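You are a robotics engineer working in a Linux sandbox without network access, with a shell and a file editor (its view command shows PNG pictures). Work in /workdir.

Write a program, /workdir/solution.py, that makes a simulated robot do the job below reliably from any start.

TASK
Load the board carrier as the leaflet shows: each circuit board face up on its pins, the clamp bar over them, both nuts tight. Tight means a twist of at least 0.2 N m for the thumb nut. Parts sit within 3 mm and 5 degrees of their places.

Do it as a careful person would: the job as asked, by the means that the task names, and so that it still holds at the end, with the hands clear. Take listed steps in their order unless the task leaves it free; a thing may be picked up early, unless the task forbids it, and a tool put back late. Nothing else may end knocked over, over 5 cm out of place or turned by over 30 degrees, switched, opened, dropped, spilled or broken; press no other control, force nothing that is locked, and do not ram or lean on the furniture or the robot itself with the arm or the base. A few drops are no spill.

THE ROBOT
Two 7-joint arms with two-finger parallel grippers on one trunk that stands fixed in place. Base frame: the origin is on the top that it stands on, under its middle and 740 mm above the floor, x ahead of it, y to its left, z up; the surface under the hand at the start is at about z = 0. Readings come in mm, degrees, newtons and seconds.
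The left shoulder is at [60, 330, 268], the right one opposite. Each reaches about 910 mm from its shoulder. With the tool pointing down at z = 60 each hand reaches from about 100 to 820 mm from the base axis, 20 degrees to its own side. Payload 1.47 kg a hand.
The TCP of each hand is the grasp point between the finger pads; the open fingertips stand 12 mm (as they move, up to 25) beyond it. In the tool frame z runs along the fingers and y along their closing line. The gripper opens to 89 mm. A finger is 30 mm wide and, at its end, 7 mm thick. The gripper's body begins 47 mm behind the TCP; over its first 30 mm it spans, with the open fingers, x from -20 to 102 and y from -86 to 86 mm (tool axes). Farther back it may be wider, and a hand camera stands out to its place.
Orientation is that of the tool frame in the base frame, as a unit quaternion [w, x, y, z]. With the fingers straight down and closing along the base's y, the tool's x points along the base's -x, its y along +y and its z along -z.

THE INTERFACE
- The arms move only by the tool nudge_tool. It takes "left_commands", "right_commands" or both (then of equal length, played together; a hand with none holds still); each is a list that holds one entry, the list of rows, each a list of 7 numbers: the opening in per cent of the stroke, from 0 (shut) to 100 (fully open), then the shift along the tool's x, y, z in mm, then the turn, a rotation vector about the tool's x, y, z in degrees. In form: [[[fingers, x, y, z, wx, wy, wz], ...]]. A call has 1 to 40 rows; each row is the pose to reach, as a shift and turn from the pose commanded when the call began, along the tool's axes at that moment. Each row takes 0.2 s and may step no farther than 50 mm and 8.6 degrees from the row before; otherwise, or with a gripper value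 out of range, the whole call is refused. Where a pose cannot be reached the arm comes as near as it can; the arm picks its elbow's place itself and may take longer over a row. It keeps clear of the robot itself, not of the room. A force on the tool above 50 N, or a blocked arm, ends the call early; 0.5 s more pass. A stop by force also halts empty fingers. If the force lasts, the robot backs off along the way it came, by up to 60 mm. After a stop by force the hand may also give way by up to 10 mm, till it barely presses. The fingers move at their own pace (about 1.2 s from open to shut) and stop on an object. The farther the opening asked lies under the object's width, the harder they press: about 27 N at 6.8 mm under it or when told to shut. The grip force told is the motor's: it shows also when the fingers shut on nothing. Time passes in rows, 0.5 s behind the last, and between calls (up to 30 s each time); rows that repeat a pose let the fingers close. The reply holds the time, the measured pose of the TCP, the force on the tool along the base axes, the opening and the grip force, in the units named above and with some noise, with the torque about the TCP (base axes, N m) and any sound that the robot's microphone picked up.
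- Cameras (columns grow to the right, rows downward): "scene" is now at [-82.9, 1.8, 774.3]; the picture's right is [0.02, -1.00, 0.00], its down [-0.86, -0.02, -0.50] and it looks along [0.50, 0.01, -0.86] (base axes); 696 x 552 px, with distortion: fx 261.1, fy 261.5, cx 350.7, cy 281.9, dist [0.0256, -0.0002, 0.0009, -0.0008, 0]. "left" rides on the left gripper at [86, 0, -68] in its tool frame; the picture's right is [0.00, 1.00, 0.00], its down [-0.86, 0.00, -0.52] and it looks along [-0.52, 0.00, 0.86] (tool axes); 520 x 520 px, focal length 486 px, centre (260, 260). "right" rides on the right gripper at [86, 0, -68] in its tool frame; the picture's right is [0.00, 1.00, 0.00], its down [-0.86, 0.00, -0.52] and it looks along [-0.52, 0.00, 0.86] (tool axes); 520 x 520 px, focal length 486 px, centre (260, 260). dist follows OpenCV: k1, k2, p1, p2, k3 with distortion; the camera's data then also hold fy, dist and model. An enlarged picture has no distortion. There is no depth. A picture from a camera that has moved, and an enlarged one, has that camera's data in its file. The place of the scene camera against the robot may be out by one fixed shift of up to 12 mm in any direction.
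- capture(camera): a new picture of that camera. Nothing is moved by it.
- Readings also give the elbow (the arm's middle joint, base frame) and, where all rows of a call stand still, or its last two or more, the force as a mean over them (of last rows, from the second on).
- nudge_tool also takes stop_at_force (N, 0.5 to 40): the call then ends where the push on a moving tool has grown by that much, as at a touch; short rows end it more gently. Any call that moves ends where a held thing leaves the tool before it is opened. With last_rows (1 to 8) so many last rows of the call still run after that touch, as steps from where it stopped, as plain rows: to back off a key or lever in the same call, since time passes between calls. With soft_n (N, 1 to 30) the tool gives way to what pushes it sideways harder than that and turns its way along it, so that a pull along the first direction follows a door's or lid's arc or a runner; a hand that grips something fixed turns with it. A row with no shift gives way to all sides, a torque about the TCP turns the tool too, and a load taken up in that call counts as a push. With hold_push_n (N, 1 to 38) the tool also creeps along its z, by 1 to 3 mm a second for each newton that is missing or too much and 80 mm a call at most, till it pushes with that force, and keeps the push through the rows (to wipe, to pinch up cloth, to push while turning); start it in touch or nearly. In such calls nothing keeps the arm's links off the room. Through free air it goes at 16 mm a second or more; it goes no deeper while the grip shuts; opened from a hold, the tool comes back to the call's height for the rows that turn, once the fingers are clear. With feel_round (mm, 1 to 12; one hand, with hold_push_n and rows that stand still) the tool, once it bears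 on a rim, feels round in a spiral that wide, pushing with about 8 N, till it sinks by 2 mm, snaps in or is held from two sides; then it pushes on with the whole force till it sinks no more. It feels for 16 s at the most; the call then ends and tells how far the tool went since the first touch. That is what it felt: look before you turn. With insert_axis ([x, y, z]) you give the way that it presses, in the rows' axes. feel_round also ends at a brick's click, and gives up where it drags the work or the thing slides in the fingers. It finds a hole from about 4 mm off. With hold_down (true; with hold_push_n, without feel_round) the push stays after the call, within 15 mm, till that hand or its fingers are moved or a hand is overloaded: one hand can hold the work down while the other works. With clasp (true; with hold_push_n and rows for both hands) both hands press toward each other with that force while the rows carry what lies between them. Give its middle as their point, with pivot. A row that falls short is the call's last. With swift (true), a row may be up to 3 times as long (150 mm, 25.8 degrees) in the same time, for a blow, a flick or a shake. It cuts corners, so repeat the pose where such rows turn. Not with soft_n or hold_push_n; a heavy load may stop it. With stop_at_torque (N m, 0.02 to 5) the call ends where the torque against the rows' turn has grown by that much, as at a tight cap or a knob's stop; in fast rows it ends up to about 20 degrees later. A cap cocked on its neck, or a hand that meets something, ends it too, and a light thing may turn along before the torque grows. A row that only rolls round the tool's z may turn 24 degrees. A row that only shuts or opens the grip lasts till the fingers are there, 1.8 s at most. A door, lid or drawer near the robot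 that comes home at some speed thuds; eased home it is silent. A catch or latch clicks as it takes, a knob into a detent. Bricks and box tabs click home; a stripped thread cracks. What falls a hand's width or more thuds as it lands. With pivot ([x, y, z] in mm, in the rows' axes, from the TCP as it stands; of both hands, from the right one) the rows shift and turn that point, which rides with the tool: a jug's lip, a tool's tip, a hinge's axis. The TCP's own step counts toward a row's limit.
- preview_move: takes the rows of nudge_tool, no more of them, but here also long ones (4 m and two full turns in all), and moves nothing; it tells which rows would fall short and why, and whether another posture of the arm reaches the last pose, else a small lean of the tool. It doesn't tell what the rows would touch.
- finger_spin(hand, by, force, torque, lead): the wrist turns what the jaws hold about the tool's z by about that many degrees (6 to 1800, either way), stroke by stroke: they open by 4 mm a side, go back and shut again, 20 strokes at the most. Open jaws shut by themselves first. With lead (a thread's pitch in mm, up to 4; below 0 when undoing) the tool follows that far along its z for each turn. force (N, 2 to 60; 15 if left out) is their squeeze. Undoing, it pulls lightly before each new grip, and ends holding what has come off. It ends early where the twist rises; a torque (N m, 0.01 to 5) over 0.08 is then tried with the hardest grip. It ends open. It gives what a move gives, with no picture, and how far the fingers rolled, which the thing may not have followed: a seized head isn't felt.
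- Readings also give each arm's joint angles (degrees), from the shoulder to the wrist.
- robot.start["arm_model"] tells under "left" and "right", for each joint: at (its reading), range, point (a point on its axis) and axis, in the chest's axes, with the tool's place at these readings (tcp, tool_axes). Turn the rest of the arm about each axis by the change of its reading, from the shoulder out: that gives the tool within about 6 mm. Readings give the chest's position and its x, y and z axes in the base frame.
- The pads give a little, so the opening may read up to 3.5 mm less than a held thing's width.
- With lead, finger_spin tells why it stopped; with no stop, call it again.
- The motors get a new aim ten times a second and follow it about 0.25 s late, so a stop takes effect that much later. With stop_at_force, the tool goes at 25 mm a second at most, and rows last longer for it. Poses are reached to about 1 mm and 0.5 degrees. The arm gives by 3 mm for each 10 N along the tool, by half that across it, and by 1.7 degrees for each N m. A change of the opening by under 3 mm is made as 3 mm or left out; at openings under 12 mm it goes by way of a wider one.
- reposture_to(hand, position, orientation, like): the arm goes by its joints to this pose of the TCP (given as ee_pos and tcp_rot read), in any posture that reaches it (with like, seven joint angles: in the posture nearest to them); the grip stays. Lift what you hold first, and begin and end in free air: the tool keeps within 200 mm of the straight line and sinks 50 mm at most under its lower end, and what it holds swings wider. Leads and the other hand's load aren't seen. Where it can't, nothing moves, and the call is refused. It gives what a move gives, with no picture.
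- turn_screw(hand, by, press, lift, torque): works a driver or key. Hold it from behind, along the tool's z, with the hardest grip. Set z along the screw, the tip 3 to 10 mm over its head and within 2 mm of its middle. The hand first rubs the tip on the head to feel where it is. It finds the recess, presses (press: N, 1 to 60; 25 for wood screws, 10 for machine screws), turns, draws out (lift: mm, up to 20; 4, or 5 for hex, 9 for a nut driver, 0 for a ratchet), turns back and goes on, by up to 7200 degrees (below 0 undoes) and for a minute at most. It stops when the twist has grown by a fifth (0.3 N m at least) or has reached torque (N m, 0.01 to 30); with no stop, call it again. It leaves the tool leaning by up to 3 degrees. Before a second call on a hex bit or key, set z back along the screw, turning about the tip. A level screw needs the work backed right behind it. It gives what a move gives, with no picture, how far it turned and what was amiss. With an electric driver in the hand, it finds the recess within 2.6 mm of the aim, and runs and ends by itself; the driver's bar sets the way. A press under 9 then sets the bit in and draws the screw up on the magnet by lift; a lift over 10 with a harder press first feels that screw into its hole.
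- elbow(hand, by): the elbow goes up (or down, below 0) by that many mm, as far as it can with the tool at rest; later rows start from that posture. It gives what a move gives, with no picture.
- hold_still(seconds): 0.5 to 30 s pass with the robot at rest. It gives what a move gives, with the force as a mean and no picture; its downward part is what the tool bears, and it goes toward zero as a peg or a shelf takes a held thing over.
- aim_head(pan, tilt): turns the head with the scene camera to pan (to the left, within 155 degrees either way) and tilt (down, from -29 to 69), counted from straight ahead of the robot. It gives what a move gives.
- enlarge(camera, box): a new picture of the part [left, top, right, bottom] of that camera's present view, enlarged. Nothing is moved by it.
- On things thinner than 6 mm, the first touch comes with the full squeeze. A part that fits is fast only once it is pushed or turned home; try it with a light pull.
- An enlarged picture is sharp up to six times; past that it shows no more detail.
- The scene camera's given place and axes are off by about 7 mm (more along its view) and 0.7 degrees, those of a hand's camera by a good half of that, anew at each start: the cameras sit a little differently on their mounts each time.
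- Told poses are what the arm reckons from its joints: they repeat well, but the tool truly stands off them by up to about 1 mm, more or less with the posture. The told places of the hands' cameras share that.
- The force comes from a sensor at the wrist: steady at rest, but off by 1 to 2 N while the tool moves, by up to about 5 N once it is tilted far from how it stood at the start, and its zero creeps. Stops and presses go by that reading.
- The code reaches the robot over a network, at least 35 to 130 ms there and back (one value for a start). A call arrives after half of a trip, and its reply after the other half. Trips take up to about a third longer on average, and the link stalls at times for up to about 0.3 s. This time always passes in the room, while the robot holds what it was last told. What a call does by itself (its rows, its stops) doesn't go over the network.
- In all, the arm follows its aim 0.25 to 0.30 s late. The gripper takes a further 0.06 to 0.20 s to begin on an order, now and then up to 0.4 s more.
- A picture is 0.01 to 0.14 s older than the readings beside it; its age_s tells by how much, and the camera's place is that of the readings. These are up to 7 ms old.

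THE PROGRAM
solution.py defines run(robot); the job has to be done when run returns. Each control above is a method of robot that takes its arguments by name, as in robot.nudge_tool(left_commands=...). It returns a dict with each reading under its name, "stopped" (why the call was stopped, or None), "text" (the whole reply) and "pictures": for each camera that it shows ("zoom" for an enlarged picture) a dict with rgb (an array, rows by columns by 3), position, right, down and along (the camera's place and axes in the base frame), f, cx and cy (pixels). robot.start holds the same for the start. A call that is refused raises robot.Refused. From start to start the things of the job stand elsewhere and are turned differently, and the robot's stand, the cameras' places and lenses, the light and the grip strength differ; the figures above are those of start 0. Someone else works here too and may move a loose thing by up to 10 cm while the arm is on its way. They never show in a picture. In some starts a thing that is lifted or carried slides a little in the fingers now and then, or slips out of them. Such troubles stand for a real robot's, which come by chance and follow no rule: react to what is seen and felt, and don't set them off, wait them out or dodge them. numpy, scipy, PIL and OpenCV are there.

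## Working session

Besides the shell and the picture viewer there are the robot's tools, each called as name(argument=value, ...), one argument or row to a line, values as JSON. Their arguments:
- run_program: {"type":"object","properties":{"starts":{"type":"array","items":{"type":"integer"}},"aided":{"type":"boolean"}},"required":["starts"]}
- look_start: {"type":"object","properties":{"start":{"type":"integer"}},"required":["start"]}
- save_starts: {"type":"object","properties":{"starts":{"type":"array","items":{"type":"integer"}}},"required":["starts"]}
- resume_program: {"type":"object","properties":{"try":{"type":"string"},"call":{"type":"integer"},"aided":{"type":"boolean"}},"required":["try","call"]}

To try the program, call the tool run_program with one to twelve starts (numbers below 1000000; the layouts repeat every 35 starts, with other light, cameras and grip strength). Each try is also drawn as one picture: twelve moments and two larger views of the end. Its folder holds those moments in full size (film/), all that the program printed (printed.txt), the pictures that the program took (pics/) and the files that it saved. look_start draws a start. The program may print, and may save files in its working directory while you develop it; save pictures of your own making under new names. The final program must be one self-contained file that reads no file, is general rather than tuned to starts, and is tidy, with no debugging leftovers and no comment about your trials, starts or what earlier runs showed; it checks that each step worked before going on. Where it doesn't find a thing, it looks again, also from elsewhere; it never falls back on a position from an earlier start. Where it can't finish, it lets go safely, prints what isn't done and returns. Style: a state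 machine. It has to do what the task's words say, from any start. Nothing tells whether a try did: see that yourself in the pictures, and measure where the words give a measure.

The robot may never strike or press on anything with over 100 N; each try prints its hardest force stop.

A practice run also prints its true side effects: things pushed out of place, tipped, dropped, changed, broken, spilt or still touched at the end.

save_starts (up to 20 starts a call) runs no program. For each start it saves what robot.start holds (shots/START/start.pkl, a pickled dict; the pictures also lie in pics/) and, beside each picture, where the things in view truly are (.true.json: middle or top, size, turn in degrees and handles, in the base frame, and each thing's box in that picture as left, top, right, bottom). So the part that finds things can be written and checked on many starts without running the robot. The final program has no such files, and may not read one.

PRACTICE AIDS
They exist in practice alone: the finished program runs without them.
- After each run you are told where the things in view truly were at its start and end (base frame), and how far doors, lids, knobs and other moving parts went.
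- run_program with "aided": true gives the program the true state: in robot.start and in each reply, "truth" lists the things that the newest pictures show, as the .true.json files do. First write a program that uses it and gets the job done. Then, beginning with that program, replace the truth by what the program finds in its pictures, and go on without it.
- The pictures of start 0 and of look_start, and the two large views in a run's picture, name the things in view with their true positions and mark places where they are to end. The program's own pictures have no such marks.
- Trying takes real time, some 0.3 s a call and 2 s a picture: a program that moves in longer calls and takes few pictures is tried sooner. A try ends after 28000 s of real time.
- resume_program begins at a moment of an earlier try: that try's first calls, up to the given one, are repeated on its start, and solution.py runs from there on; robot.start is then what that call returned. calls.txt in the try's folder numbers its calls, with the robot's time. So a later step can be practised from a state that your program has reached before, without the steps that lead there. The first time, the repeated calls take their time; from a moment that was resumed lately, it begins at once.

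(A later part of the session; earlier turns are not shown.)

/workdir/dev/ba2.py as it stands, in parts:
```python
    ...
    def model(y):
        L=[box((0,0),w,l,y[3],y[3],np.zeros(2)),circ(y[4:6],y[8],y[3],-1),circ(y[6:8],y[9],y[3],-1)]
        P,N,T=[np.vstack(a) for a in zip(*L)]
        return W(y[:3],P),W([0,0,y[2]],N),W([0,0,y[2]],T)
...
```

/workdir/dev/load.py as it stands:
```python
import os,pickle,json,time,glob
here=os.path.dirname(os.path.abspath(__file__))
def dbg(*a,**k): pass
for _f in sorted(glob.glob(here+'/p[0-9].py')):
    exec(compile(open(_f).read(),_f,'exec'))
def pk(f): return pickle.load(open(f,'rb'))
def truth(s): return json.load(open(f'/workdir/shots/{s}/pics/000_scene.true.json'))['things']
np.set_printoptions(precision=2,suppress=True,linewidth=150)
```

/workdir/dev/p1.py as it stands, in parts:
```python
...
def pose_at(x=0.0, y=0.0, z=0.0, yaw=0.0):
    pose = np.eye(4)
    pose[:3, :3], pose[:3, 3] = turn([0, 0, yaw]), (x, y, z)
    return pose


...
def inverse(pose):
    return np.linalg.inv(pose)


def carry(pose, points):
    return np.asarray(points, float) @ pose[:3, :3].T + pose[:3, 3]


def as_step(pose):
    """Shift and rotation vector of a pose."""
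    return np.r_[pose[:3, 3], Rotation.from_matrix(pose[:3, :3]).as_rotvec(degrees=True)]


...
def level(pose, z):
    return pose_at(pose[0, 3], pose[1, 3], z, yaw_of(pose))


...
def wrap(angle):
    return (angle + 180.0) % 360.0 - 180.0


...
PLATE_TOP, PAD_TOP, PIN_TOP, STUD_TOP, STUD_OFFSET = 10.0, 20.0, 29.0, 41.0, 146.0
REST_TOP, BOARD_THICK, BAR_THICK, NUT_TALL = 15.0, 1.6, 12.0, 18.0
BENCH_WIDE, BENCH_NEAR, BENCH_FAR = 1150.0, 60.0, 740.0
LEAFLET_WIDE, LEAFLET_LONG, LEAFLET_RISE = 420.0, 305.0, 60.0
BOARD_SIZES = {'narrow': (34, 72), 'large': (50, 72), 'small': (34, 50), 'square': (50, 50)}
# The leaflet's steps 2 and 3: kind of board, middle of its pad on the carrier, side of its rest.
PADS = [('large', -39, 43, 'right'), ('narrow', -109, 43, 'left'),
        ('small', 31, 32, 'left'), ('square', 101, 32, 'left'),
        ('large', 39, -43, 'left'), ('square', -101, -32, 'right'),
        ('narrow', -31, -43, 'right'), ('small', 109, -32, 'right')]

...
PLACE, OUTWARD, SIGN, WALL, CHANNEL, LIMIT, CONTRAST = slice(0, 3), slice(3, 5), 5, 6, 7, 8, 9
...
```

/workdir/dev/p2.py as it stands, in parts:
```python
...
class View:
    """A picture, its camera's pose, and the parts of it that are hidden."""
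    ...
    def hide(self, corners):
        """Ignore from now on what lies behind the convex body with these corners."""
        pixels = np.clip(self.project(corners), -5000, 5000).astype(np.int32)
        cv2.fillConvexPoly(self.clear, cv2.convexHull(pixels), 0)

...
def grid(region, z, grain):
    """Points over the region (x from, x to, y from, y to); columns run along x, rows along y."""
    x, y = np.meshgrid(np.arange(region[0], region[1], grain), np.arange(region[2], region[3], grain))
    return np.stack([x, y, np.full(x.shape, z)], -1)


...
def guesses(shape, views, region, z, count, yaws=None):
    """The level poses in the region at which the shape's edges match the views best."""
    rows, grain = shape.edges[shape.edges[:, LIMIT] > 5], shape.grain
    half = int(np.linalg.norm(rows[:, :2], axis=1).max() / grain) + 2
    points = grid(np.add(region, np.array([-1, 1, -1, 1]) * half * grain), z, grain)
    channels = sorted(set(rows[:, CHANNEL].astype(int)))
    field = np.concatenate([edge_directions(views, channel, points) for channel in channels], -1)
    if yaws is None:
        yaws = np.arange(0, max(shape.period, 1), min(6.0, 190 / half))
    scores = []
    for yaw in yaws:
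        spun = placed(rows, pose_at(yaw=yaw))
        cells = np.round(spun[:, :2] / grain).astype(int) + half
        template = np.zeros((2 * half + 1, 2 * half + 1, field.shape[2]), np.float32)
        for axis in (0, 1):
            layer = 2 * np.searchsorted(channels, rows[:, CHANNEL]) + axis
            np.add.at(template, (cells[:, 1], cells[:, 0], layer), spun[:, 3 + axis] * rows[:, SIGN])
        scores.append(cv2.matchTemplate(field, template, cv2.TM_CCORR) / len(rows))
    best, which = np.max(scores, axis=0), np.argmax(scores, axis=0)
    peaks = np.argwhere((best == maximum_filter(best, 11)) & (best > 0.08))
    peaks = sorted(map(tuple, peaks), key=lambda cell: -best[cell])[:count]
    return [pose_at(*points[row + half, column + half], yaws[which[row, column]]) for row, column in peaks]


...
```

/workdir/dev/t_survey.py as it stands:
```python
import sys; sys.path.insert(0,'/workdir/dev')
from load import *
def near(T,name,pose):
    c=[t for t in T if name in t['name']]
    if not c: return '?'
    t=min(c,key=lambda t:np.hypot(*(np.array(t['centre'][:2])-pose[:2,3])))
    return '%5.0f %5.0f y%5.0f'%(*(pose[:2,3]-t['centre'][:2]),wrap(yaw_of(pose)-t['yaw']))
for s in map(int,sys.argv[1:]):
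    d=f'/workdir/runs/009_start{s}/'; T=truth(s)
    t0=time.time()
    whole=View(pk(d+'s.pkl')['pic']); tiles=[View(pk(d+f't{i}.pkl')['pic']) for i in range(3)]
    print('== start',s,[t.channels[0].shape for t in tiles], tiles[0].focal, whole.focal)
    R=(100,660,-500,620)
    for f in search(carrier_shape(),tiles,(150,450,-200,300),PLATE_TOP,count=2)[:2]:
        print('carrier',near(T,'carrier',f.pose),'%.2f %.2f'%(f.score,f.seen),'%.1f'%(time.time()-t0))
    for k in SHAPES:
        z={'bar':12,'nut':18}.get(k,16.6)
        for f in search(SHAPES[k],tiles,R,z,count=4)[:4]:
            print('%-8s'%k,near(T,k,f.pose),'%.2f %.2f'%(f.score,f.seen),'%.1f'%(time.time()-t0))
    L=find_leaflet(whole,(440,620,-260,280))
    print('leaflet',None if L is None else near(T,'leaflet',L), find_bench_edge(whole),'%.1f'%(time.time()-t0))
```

View /workdir/runs/009_start16/s.png

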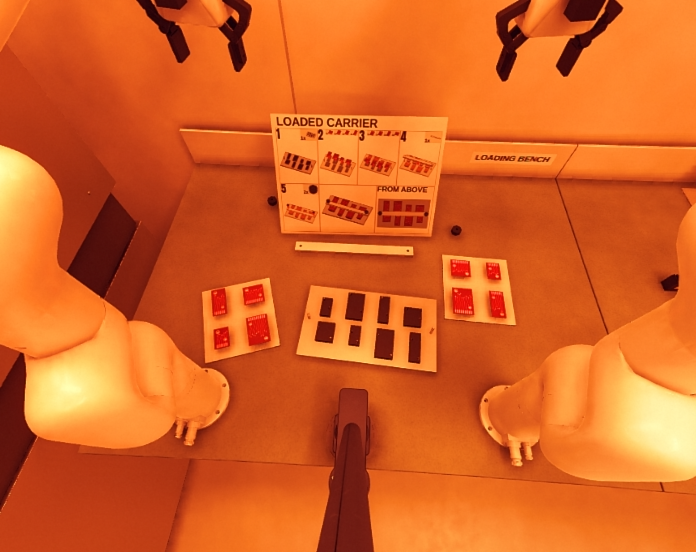

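```bash
cd /workdir; cat > dev/p3.py <<'E'


# ---------------------------------------------------------------- the arms and the room

PARKED = np.array([70.0, 0.0, -60.0, 75.0, 0.0, 105.0, 0.0])
STROKE = 89.0
LEAST_ROOM = 6.0


class Setback(Exception):
    """A step didn't work."""


def tip_reach(opening):
    """How far the fingertips stand beyond the TCP."""
    return float(np.interp(opening, [0, 27, 34, 41, 50, 58, 67, 89],
                           [24.2, 25.0, 24.6, 24.1, 22.7, 21.3, 19.4, 12.3]))


def spins(axis, angles):
    return Rotation.from_rotvec(np.outer(angles, axis), degrees=True).as_matrix()


def times(matrices, vectors):
    return np.einsum('...ij,...j->...i', matrices, vectors)


class Chain:
    """The kinematics of an arm, for many postures at once."""

    def __init__(self, model, chest):
        self.range = np.array(model['range'], float)
        self.points = np.array(model['point'], float) + chest
        self.axes = np.array([axis / np.linalg.norm(axis) for axis in np.array(model['axis'], float)])
        self.tool = np.eye(4)
        self.tool[:3, :3], self.tool[:3, 3] = np.transpose(model['tool_axes']), model['tcp'] + chest
        self.tool, self.points, self.axes = (a[0] for a in self.forward(-np.array([model['at']])))
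        self.signs = np.sign(self.axes[np.arange(7), [2, 1, 2, 1, 2, 1, 2]])

    def forward(self, postures):
        """The tool's poses, and a point on each joint's axis and that axis."""
        frames, points, axes = np.tile(np.eye(4), (len(postures), 1, 1)), [], []
        for axis, point, angles in zip(self.axes, self.points, postures.T):
            points.append(frames[:, :3, :3] @ point + frames[:, :3, 3])
            axes.append(frames[:, :3, :3] @ axis)
            link = np.tile(np.eye(4), (len(postures), 1, 1))
            link[:, :3, :3] = spins(axis, angles)
            link[:, :3, 3] = point - link[:, :3, :3] @ point
            frames = frames @ link
        return frames @ self.tool, np.stack(points, 1), np.stack(axes, 1)

    def postures(self, pose):
        """The postures that reach a pose, by stepping through the last joint's range."""
        y_axis, z_axis = np.eye(3)[1:]
        shoulder, elbow, wrist, flange = self.points[[0, 3, 4, 6]]
        upper, fore = shoulder - elbow, wrist - elbow
        last = np.arange(-156.0, 157.0, 2.0)
        hand = pose @ inverse(self.tool)
        link = hand[:3, :3] @ spins(self.axes[6], -last)
        span = times(link.transpose(0, 2, 1), shoulder - carry(hand, flange)) - (wrist - flange)
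        cosine = (upper @ upper + fore @ fore - np.sum(span ** 2, 1)) / (
            2 * np.linalg.norm(upper) * np.linalg.norm(fore))
        bend = np.degrees(np.arctan2(upper[0], upper[2]) - np.arctan2(fore[0], fore[2])
                          - np.arccos(np.clip(cosine, -1, 1))) % 360
        folded = spins(y_axis, -bend) @ upper - fore
        sine = -span[:, 1] / (folded[:, 0] + 1e-9)
        roll = np.degrees(np.arcsin(np.clip(sine, -1, 1)))
        rolled = times(spins(z_axis, -roll), folded)
        pitch = wrap(np.degrees(np.arctan2(rolled[:, 0], rolled[:, 2]) - np.arctan2(span[:, 0], span[:, 2])))
        arm = link @ (spins(y_axis, bend) @ spins(z_axis, roll) @ spins(y_axis, pitch)).transpose(0, 2, 1)
        found = np.vstack([np.c_[
            np.degrees(np.arctan2(side * arm[:, 1, 2], side * arm[:, 0, 2])),
            side * np.degrees(np.arccos(np.clip(arm[:, 2, 2], -1, 1))),
            np.degrees(np.arctan2(side * arm[:, 2, 1], -side * arm[:, 2, 0])),
            bend, roll, pitch, last * self.signs[6]] * self.signs for side in (1, -1)])
        inside = np.all((found > self.range[:, 0] + 8) & (found < self.range[:, 1] - 8), axis=1)
        return found[inside & np.tile((np.abs(cosine) < 0.97) & (np.abs(sine) < 0.9), 2)]


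def gaps(balls, others):
    """For each set of balls (x, y, z, radius), its least distance from the others."""
    offsets = balls[..., :, None, :3] - others[..., None, :, :3]
    distances = np.sqrt(np.einsum('...i,...i->...', offsets, offsets))
    return (distances - balls[..., :, None, 3] - others[..., None, :, 3]).min(axis=(-1, -2))


class Room:
    """What the arms must keep off: the cabinet, the back wall, the leaflet and the camera's post."""
    POST = np.array([(20 - 90 * t, 0, 30 + 500 * t, 40) for t in np.arange(0, 1.3, 0.1)]
                    + [(-83, 0, 774, 80), (45, 0, 10, 40)])

    def __init__(self):
        self.cabinet, self.leaflet = 480.0, None

    def clearance(self, balls):
        places, radii = balls[..., :3], balls[..., 3]
        distance = np.minimum(self.cabinet - places[..., 1], BENCH_FAR - places[..., 0])
        if self.leaflet is not None:
            face = carry(inverse(self.leaflet), places)
            behind = carry(inverse(level(self.leaflet, 0)), places)[..., 1] - LEAFLET_DEEP
            off = np.maximum.reduce([face[..., 2], behind, places[..., 2] - LEAFLET_TALL])
            beside = np.abs(face[..., 0]) - LEAFLET_WIDE / 2
            distance = np.minimum(distance, np.hypot(np.maximum(off, 0), np.maximum(beside, 0)))
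        return np.minimum((distance - radii).min(axis=-1), gaps(balls, self.POST))


@dataclass
class Plan:
    cost: float
    posture: np.ndarray


class Rig:
    """The robot, with its newest readings."""

    def __init__(self, robot):
        self.robot, self.readings, self.room = robot, robot.start, Room()
        self.arms = {side: Arm(self, side) for side in ('left', 'right')}

    def call(self, control, **arguments):
        try:
            reply = getattr(self.robot, control)(**arguments)
        except self.robot.Refused as refusal:
            raise Setback(f'{control} was refused: {refusal}') from refusal
        if 'left_ee_pos' in reply:
            self.readings = reply
        return reply

    def picture(self, camera, box=None):
        if box is None:
            return self.call('capture', camera=camera)['pictures'][camera]
        return self.call('enlarge', camera=camera, box=[int(b) for b in box])['pictures']['zoom']


class Arm:
    """One arm with its gripper and its camera."""

    def __init__(self, rig, side):
        self.rig, self.side, self.out = rig, side, 1 if side == 'left' else -1
        self.chain = Chain(rig.readings['arm_model'][side], np.array(rig.readings['chest position']))
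        self.fingers = 100.0
        self.mount = None               # the camera's mounting error, once it is calibrated
        self.load = np.zeros((0, 4))    # balls round what is held, in the tool's frame

    def reading(self, name):
        return np.array(self.rig.readings[f'{self.side}_{name}'], float)

    @property
    def other(self):
        return self.rig.arms['right' if self.side == 'left' else 'left']

    @property
    def posture(self):
        return self.reading('joint angles')

    @property
    def opening(self):
        return float(self.reading('opening'))

    @property
    def pose(self):
        pose = np.eye(4)
        pose[:3, :3] = Rotation.from_quat(np.roll(self.reading('tcp_rot'), -1)).as_matrix()
        pose[:3, 3] = self.reading('ee_pos')
        return pose

    def body(self, postures, opening, load):
        """The tool's poses, and balls round the trunk end of the arm, its middle and the hand."""
        tools, points, axes = self.chain.forward(np.atleast_2d(postures))
        shoulder, top, elbow, wrist = (points[:, i] for i in (1, 2, 3, 4))
        plate, housing, cuff = (self.out * d * axes[:, i] for i, d in ((1, -75), (3, 78), (5, 68)))
        upper, fore = top - shoulder, axes[:, 4] * -self.out

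        def balls(*pairs):
            return np.stack([np.c_[place, np.full(len(place), radius)] for place, radius in pairs], 1)

        trunk = balls(*[(shoulder - (0, 0, down), 60) for down in (0, 60, 120, 180, 240)],
                      *[(shoulder + plate + t * upper, 58) for t in (0, 0.22, 0.44)],
                      *[(shoulder + t * upper, 50) for t in (0.55, 0.78)])
        middle = balls((top, 50), (elbow, 52), (elbow + housing, 62),
                       ((elbow + housing + wrist - 240 * fore) / 2, 55),
                       *[(wrist - back * fore, 46) for back in (0, 130, 190, 250)],
                       (wrist + cuff, 46), (wrist + 0.8 * cuff - 70 * fore, 40))
        finger, knuckle = opening / 2 + 6, 40 + 0.3 * opening
        hand = np.vstack([[(x, s * finger, z, 12) for s in (-1, 1) for x in (-7, 7) for z in (12, -8)],
                          [(0, s * (finger + 10), -28, 20) for s in (-1, 1)],
                          [(0, s * knuckle, -62, 20) for s in (-1, 1)],
                          [(3, s * 25, -75, 32) for s in (-1, 1)], [(0, s * 16, -120, 38) for s in (-1, 1)],
                          [(90, 0, -72, 26), (55, 0, -105, 16), (0, 0, -168, 42), (0, -55, -162, 14),
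                           (0, 0, -210, 45), (0, 0, -250, 45)], load])
        places = hand[:, :3] @ tools[:, :3, :3].transpose(0, 2, 1) + tools[:, None, :3, 3]
        radii = np.broadcast_to(hand[:, 3:], (len(tools), len(hand), 1))
        return tools, trunk, middle, np.concatenate([places, radii], -1)

    def balls(self, posture):
        return np.vstack([part[0] for part in self.body(posture, self.opening, self.load)[1:]])

    def clearance(self, postures, opening, load, other_posture):
        """The least room that each posture leaves, and the tool's poses."""
        tools, trunk, middle, hand = self.body(postures, opening, load)
        moving = np.concatenate([trunk[:, 5:], middle, hand], 1)
        return np.minimum.reduce([
            self.rig.room.clearance(moving), gaps(hand, trunk), gaps(moving, self.other.balls(other_posture)),
            (middle[..., 2] - middle[..., 3]).min(axis=1) - STUD_TOP]), tools

    def options(self, pose, opening, load):
        """The postures that reach a pose while the other arm is parked, and what each costs."""
        postures = self.chain.postures(pose)
        if not len(postures):
            return postures, np.zeros(0)
        room, _ = self.clearance(postures, opening, load, PARKED)
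        cost = ((postures[:, 4] / 30) ** 2 + (np.maximum(50 - room, 0) / 14) ** 2
                + (np.maximum(np.abs(postures[:, [0, 2, 6]]) - (120, 100, 125), 0) ** 2).sum(1) / 400)
        return postures, np.where(room > LEAST_ROOM, cost, np.inf)

    def plan(self, poses, opening, load=np.zeros((0, 4)), near=None):
        """The best posture for the first pose from which the others are in easy reach, or None."""
        first, cost = self.options(poses[0], opening, load)
        weights = np.array([0.2, 1, 0.2, 1, 2, 1, 0.0])
        for pose in poses[1:]:
            postures, more = self.options(pose, opening, load)
            if not len(first) or not len(postures):
                return None
            changes = np.abs(first[:, None] - postures) @ weights
            cost = cost + more[changes.argmin(axis=1)]
        if not np.isfinite(cost).any():
            return None
        change = np.abs(first - (self.posture if near is None else near))
        best = np.argmin(cost / len(poses) + change[:, :3].sum(axis=1) / 150)
        return Plan(float(cost[best] / len(poses)), first[best])

    def way_cost(self, postures):
        """What a way through these postures costs; infinite if it isn't clear."""
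        path = np.vstack([np.linspace(a, b, int(np.abs(b - a).max() / 4) + 3)
                          for a, b in zip(postures, postures[1:])])
        room, tools = self.clearance(path, self.opening, self.load, self.other.posture)
        heights = tools[:, 2, 3]
        if room.min() < min(LEAST_ROOM, room[0] - 1) or heights.min() < min(heights[0], heights[-1]) - 8:
            return np.inf
        rise = heights.max() - max(heights[0], heights[-1]) if len(self.load) else 0
        return len(postures) + (max(min(35, room[0], room[-1]) - room.min(), 0) / 8) ** 2 + rise / 20

    def stop_off(self, posture, pull, height):
        """A posture like this one, with the tool at a height and drawn toward the open middle."""
        pose = self.chain.forward(posture[None])[0][0]
        pose[:2, 3] += pull * ((350, 60 * self.out) - pose[:2, 3])
        pose[2, 3] = height
        postures, cost = self.options(pose, self.opening, self.load)
        if not np.isfinite(cost).any():
            return posture
        return postures[np.argmin(cost + np.abs(postures - posture).sum(axis=1) / 25)]

    def route(self, goal):
        """The postures by which to get to the goal."""
        start = self.posture
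        if self.way_cost([start, goal]) < 3:
            return [goal]
        ends = self.chain.forward(np.array([start, goal]))[0][:, 2, 3]
        ways = [[goal]]
        for shares in ([0.5], [0.3, 0.7], [0.05, 0.5, 0.95]):
            ways += [[self.stop_off(start + t * (goal - start), pull, np.interp(t, (0, 1), ends) + lift)
                      for t in shares] + [goal] for pull in (0, 0.3, 0.7) for lift in (5, 60, 180)]
            costs = [self.way_cost([start] + way) for way in ways]
            if min(costs) < len(shares) + 5:
                break
        if not np.isfinite(min(costs)):
            raise Setback(f'the {self.side} arm has no clear way')
        return ways[int(np.argmin(costs))]

    def go(self, goal):
        """Go by the joints to a posture."""
        for posture in self.route(goal):
            pose = self.chain.forward(posture[None])[0][0]
            reply = self.rig.call(
                'reposture_to', hand=self.side, position=pose[:3, 3].tolist(), like=posture.tolist(),
                orientation=np.roll(Rotation.from_matrix(pose[:3, :3]).as_quat(), 1).tolist())
            dbg('go', self, posture, pose, reply)
            if reply['stopped']:
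                raise Setback(f'the {self.side} arm was stopped: {reply["stopped"]}')

    def park(self):
        parked = self.chain.forward(PARKED[None])[0][0]
        if np.abs(self.pose - parked).max() > 20 or np.abs(self.posture - PARKED)[3:].max() > 10:
            self.go(PARKED)

    def travel(self, plan):
        """Make way with the other arm and go to a planned posture."""
        self.other.park()
        self.go(plan.posture)

    def nudge(self, steps, **options):
        rows = [[self.fingers, *map(float, step)] for step in steps]
        return self.rig.call('nudge_tool', **{f'{self.side}_commands': [rows]}, **options)

    def move(self, target, pace=20.0, **options):
        """Go straight to a pose nearby, `pace` mm a row. Gives why it stopped short, or None."""
        step = as_step(inverse(self.pose) @ target)
        count = int(np.clip(np.ceil(max(np.linalg.norm(step[:3]) / pace, np.linalg.norm(step[3:]) / 6)), 1, 38))
        reply = self.nudge(np.outer([*np.arange(1, count + 1) / count, 1], step), **options)
        dbg('move', self, target, reply)
        return reply['stopped']

    def glide(self, target, pace=20.0):
        """Go straight to a pose nearby through free air."""
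        stopped = self.move(target, pace)
        if stopped or np.linalg.norm(self.pose[:3, 3] - target[:3, 3]) > 6:
            raise Setback(f'the {self.side} hand fell short: {stopped}')

    def set_opening(self, opening):
        self.fingers = float(np.clip(opening / STROKE * 100, 0, 100))
        reply = self.nudge(np.zeros((3, 6)))
        dbg('grip', self, opening, reply)

    def look(self):
        """A view of the hand's camera, without the fingers."""
        view = View(self.rig.picture(self.side), np.eye(4) if self.mount is None else self.mount)
        inner, tip = self.opening / 2 - 0.5, tip_reach(self.opening) + 2
        for side in (-1, 1):
            view.hide(carry(self.pose, [(x, side * (inner + y), z) for x in (-17, 17) for y, z in (
                (0, tip), (11, tip), (20, tip - 14), (45, -45), (0, -45))]))
        dbg('view', self.side, view)
        return view
E
python - <<'E'
import re
s=open('/workdir/dev/p1.py').read()
s=s.replace("LEAFLET_WIDE, LEAFLET_LONG, LEAFLET_RISE = 420.0, 305.0, 60.0","LEAFLET_WIDE, LEAFLET_LONG, LEAFLET_DEEP, LEAFLET_TALL, LEAFLET_RISE = 420.0, 305.0, 195.0, 267.0, 60.0")
s=s.replace("BENCH_WIDE, BENCH_NEAR, BENCH_FAR = 1150.0, 60.0, 740.0","BENCH_WIDE, BENCH_NEAR, BENCH_FAR = 1150.0, 60.0, 750.0")
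s=s.replace("""PADS = [('large', -39, 43, 'right'), ('narrow', -109, 43, 'left'),
        ('small', 31, 32, 'left'), ('square', 101, 32, 'left'),
        ('large', 39, -43, 'left'), ('square', -101, -32, 'right'),
        ('narrow', -31, -43, 'right'), ('small', 109, -32, 'right')]""","""PADS = [('narrow', -109, 43, 'left'), ('large', -39, 43, 'right'),
        ('small', 31, 32, 'left'), ('square', 101, 32, 'left'),
        ('square', -101, -32, 'right'), ('narrow', -31, -43, 'right'),
        ('large', 39, -43, 'left'), ('small', 109, -32, 'right')]""")
open('/workdir/dev/p1.py','w').write(s)
s=open('/workdir/dev/p2.py').read()
s=s.replace("""    points = grid(np.add(region, np.array([-1, 1, -1, 1]) * half * grain), z, grain)
""","""    height = z + np.mean(rows[:, 2] - rows[:, WALL] / 2)
    points = grid(np.add(region, np.array([-1, 1, -1, 1]) * half * grain), height, grain)
""")
s=s.replace("""    return [pose_at(*points[row + half, column + half], yaws[which[row, column]]) for row, column in peaks]""","""    return [pose_at(*points[row + half, column + half, :2], z, yaws[which[row, column]])
            for row, column in peaks]""")
open('/workdir/dev/p2.py','w').write(s)
E
cat > dev/t_kin.py <<'E'
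import sys; sys.path.insert(0,'/workdir/dev')
from load import *
class Fake:
    def __init__(s,n): s.start=pk(f'/workdir/shots/{n}/start.pkl')
rig=Rig(Fake(0))
for a in rig.arms.values():
    print(a.chain.forward(a.posture[None])[0][0]-a.pose)
    t=time.time(); Q=a.chain.postures(a.pose); print(len(Q),time.time()-t, np.abs(a.chain.forward(Q)[0]-a.pose).max(), np.abs(Q-a.posture).max(1).min())
    t=time.time(); Q,c=a.options(a.pose,89,np.zeros((0,4))); print(time.time()-t,Q[np.argmin(c)],c.min())
    print(a.balls(PARKED)[10:20])
E
python dev/t_kin.py; python dev/t_survey.py 2 10 4 16 25 26 32| grep -E "nut|==|carrier"
```

```text
[[ 0.   -0.    0.    0.52]
 [-0.    0.   -0.    0.01]
 [-0.   -0.    0.    0.48]
 [ 0.    0.    0.    0.  ]]
51 0.0007104873657226562 0.05109224035227555 6.915210250044481
0.004666805267333984 [  -4.32   -8.49   30.51  121.36    4.7    66.04 -156.  ] 2.5800655953577754
[[ 60.08 330.   561.04  50.  ]
 [111.82 320.91 561.02  52.  ]
 [125.37 397.72 561.03  62.  ]
 [157.45 352.44 611.71  55.  ]
 [417.83 266.89 724.54  46.  ]
 [294.17 288.7  690.87  46.  ]
 [237.1  298.77 675.34  46.  ]
 [180.03 308.83 659.8   46.  ]
 [429.64 333.86 724.53  46.  ]
 [360.69 332.21 706.41  40.  ]]
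[[-0.   -0.   -0.   -0.16]
 [-0.    0.   -0.    0.13]
 [ 0.   -0.   -0.   -0.47]
 [ 0.    0.    0.    0.  ]]
64 0.0004699230194091797 0.08040488787122513 0.25074298638730497
0.0048885345458984375 [  80.53  -31.04  -51.44  130.92  -25.25   71.35 -138.  ] 1.130944468182875
[[  60.07 -329.96  561.07   50.  ]
 [ 111.8  -320.88  560.98   52.  ]
 [ 125.35 -397.7   560.97   62.  ]
 [ 157.44 -352.45  611.69   55.  ]
 [ 417.84 -266.95  724.51   46.  ]
 [ 294.18 -288.75  690.87   46.  ]
 [ 237.1  -298.81  675.35   46.  ]
 [ 180.02 -308.88  659.82   46.  ]
 [ 429.65 -333.92  724.51   46.  ]
 [ 360.7  -332.26  706.39   40.  ]]
== start 2 [(549, 696), (549, 696), (549, 696)] [831.1 831.1] [337.2 337.7]
carrier     4     0 y   -0 0.96 1.00 0.6
carrier     7    62 y  180 0.49 1.00 0.6
nut          0     2 y -113 1.00 1.00 8.1
nut          7    -4 y -153 1.00 1.00 8.1
nut       -102   253 y -113 0.55 1.00 8.1
nut        201   286 y -113 0.46 1.00 8.1
== start 10 [(549, 696), (549, 696), (549, 696)] [829.7 829.7] [309.6 310.1]
carrier   -24     3 y    0 0.74 1.00 0.6
carrier   113    -4 y -180 0.52 1.00 0.6
nut        -27     8 y -143 1.00 1.00 7.9
nut        -27     0 y  113 1.00 1.00 7.9
nut        344    41 y  113 0.69 1.00 7.9
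nut        310   -68 y  113 0.31 1.00 7.9
== start 4 [(549, 696), (549, 696), (549, 696)] [830.8 830.8] [350.7 351.2]
carrier    -8    -2 y   -1 0.71 1.00 0.6
carrier   -11    76 y  179 0.38 1.00 0.6
nut        -16     0 y  -18 1.00 1.00 7.7
nut        -16   -10 y  -15 1.00 1.00 7.7
nut       -177   185 y  -18 0.57 1.00 7.7
nut       -236   106 y  -18 0.50 1.00 7.7
== start 16 [(549, 696), (549, 696), (549, 696)] [830.3 830.3] [344.4 344.9]
carrier    -6     6 y   -0 1.00 1.00 0.6
carrier   -10   -56 y  180 0.49 1.00 0.6
nut         -8     6 y  -18 1.00 1.00 7.9
nut          6  -209 y  138 0.50 1.00 7.9
nut       -333  -187 y  138 0.48 1.00 7.9
nut       -241   205 y  -18 0.46 1.00 7.9
== start 25 [(549, 696), (549, 696), (549, 696)] [829.5 829.5] [327.6 328. ]
carrier    -2     5 y    0 0.97 1.00 0.6
carrier   -37   140 y -180 0.53 1.00 0.6
nut         -6     6 y -141 1.00 1.00 7.9
nut         -3    10 y -113 1.00 1.00 7.9
nut       -211  -225 y -141 0.45 1.00 7.9
nut       -222   348 y -113 0.45 1.00 7.9
== start 26 [(549, 696), (549, 696), (549, 696)] [830.4 830.4] [338.5 339. ]
carrier     1    -5 y   -1 0.97 1.00 0.6
carrier    61     7 y  179 0.52 1.00 0.6
nut         -0   -10 y  164 1.00 1.00 7.9
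nut       -241  -347 y  164 0.60 1.00 7.9
nut        143  -295 y  164 0.56 1.00 7.9
nut        187  -144 y  164 0.47 1.00 7.9
== start 32 [(549, 696), (549, 696), (549, 696)] [833. 833.] [274.7 275.1]
carrier    -2   -11 y   -1 1.00 1.00 0.6
carrier    21    47 y  179 0.52 1.00 0.6
nut         -3   -14 y  -14 1.00 1.00 8.0
nut          3    -9 y    0 1.00 1.00 8.0
nut       -149    31 y  -14 0.53 1.00 8.0
nut       -237   -18 y  -14 0.47 1.00 8.0
```

```bash
cd /workdir; python - <<'E'
import cv2,numpy as np
rows=[]
for s in (16,26):
    rows.append(np.hstack([cv2.imread(f'runs/009_start{s}/t{i}.png') for i in (2,1,0)]))
cv2.imwrite('v.png',cv2.resize(np.vstack(rows),None,fx=.8,fy=.8,interpolation=cv2.INTER_AREA))
E
```

```text
(no output)
```

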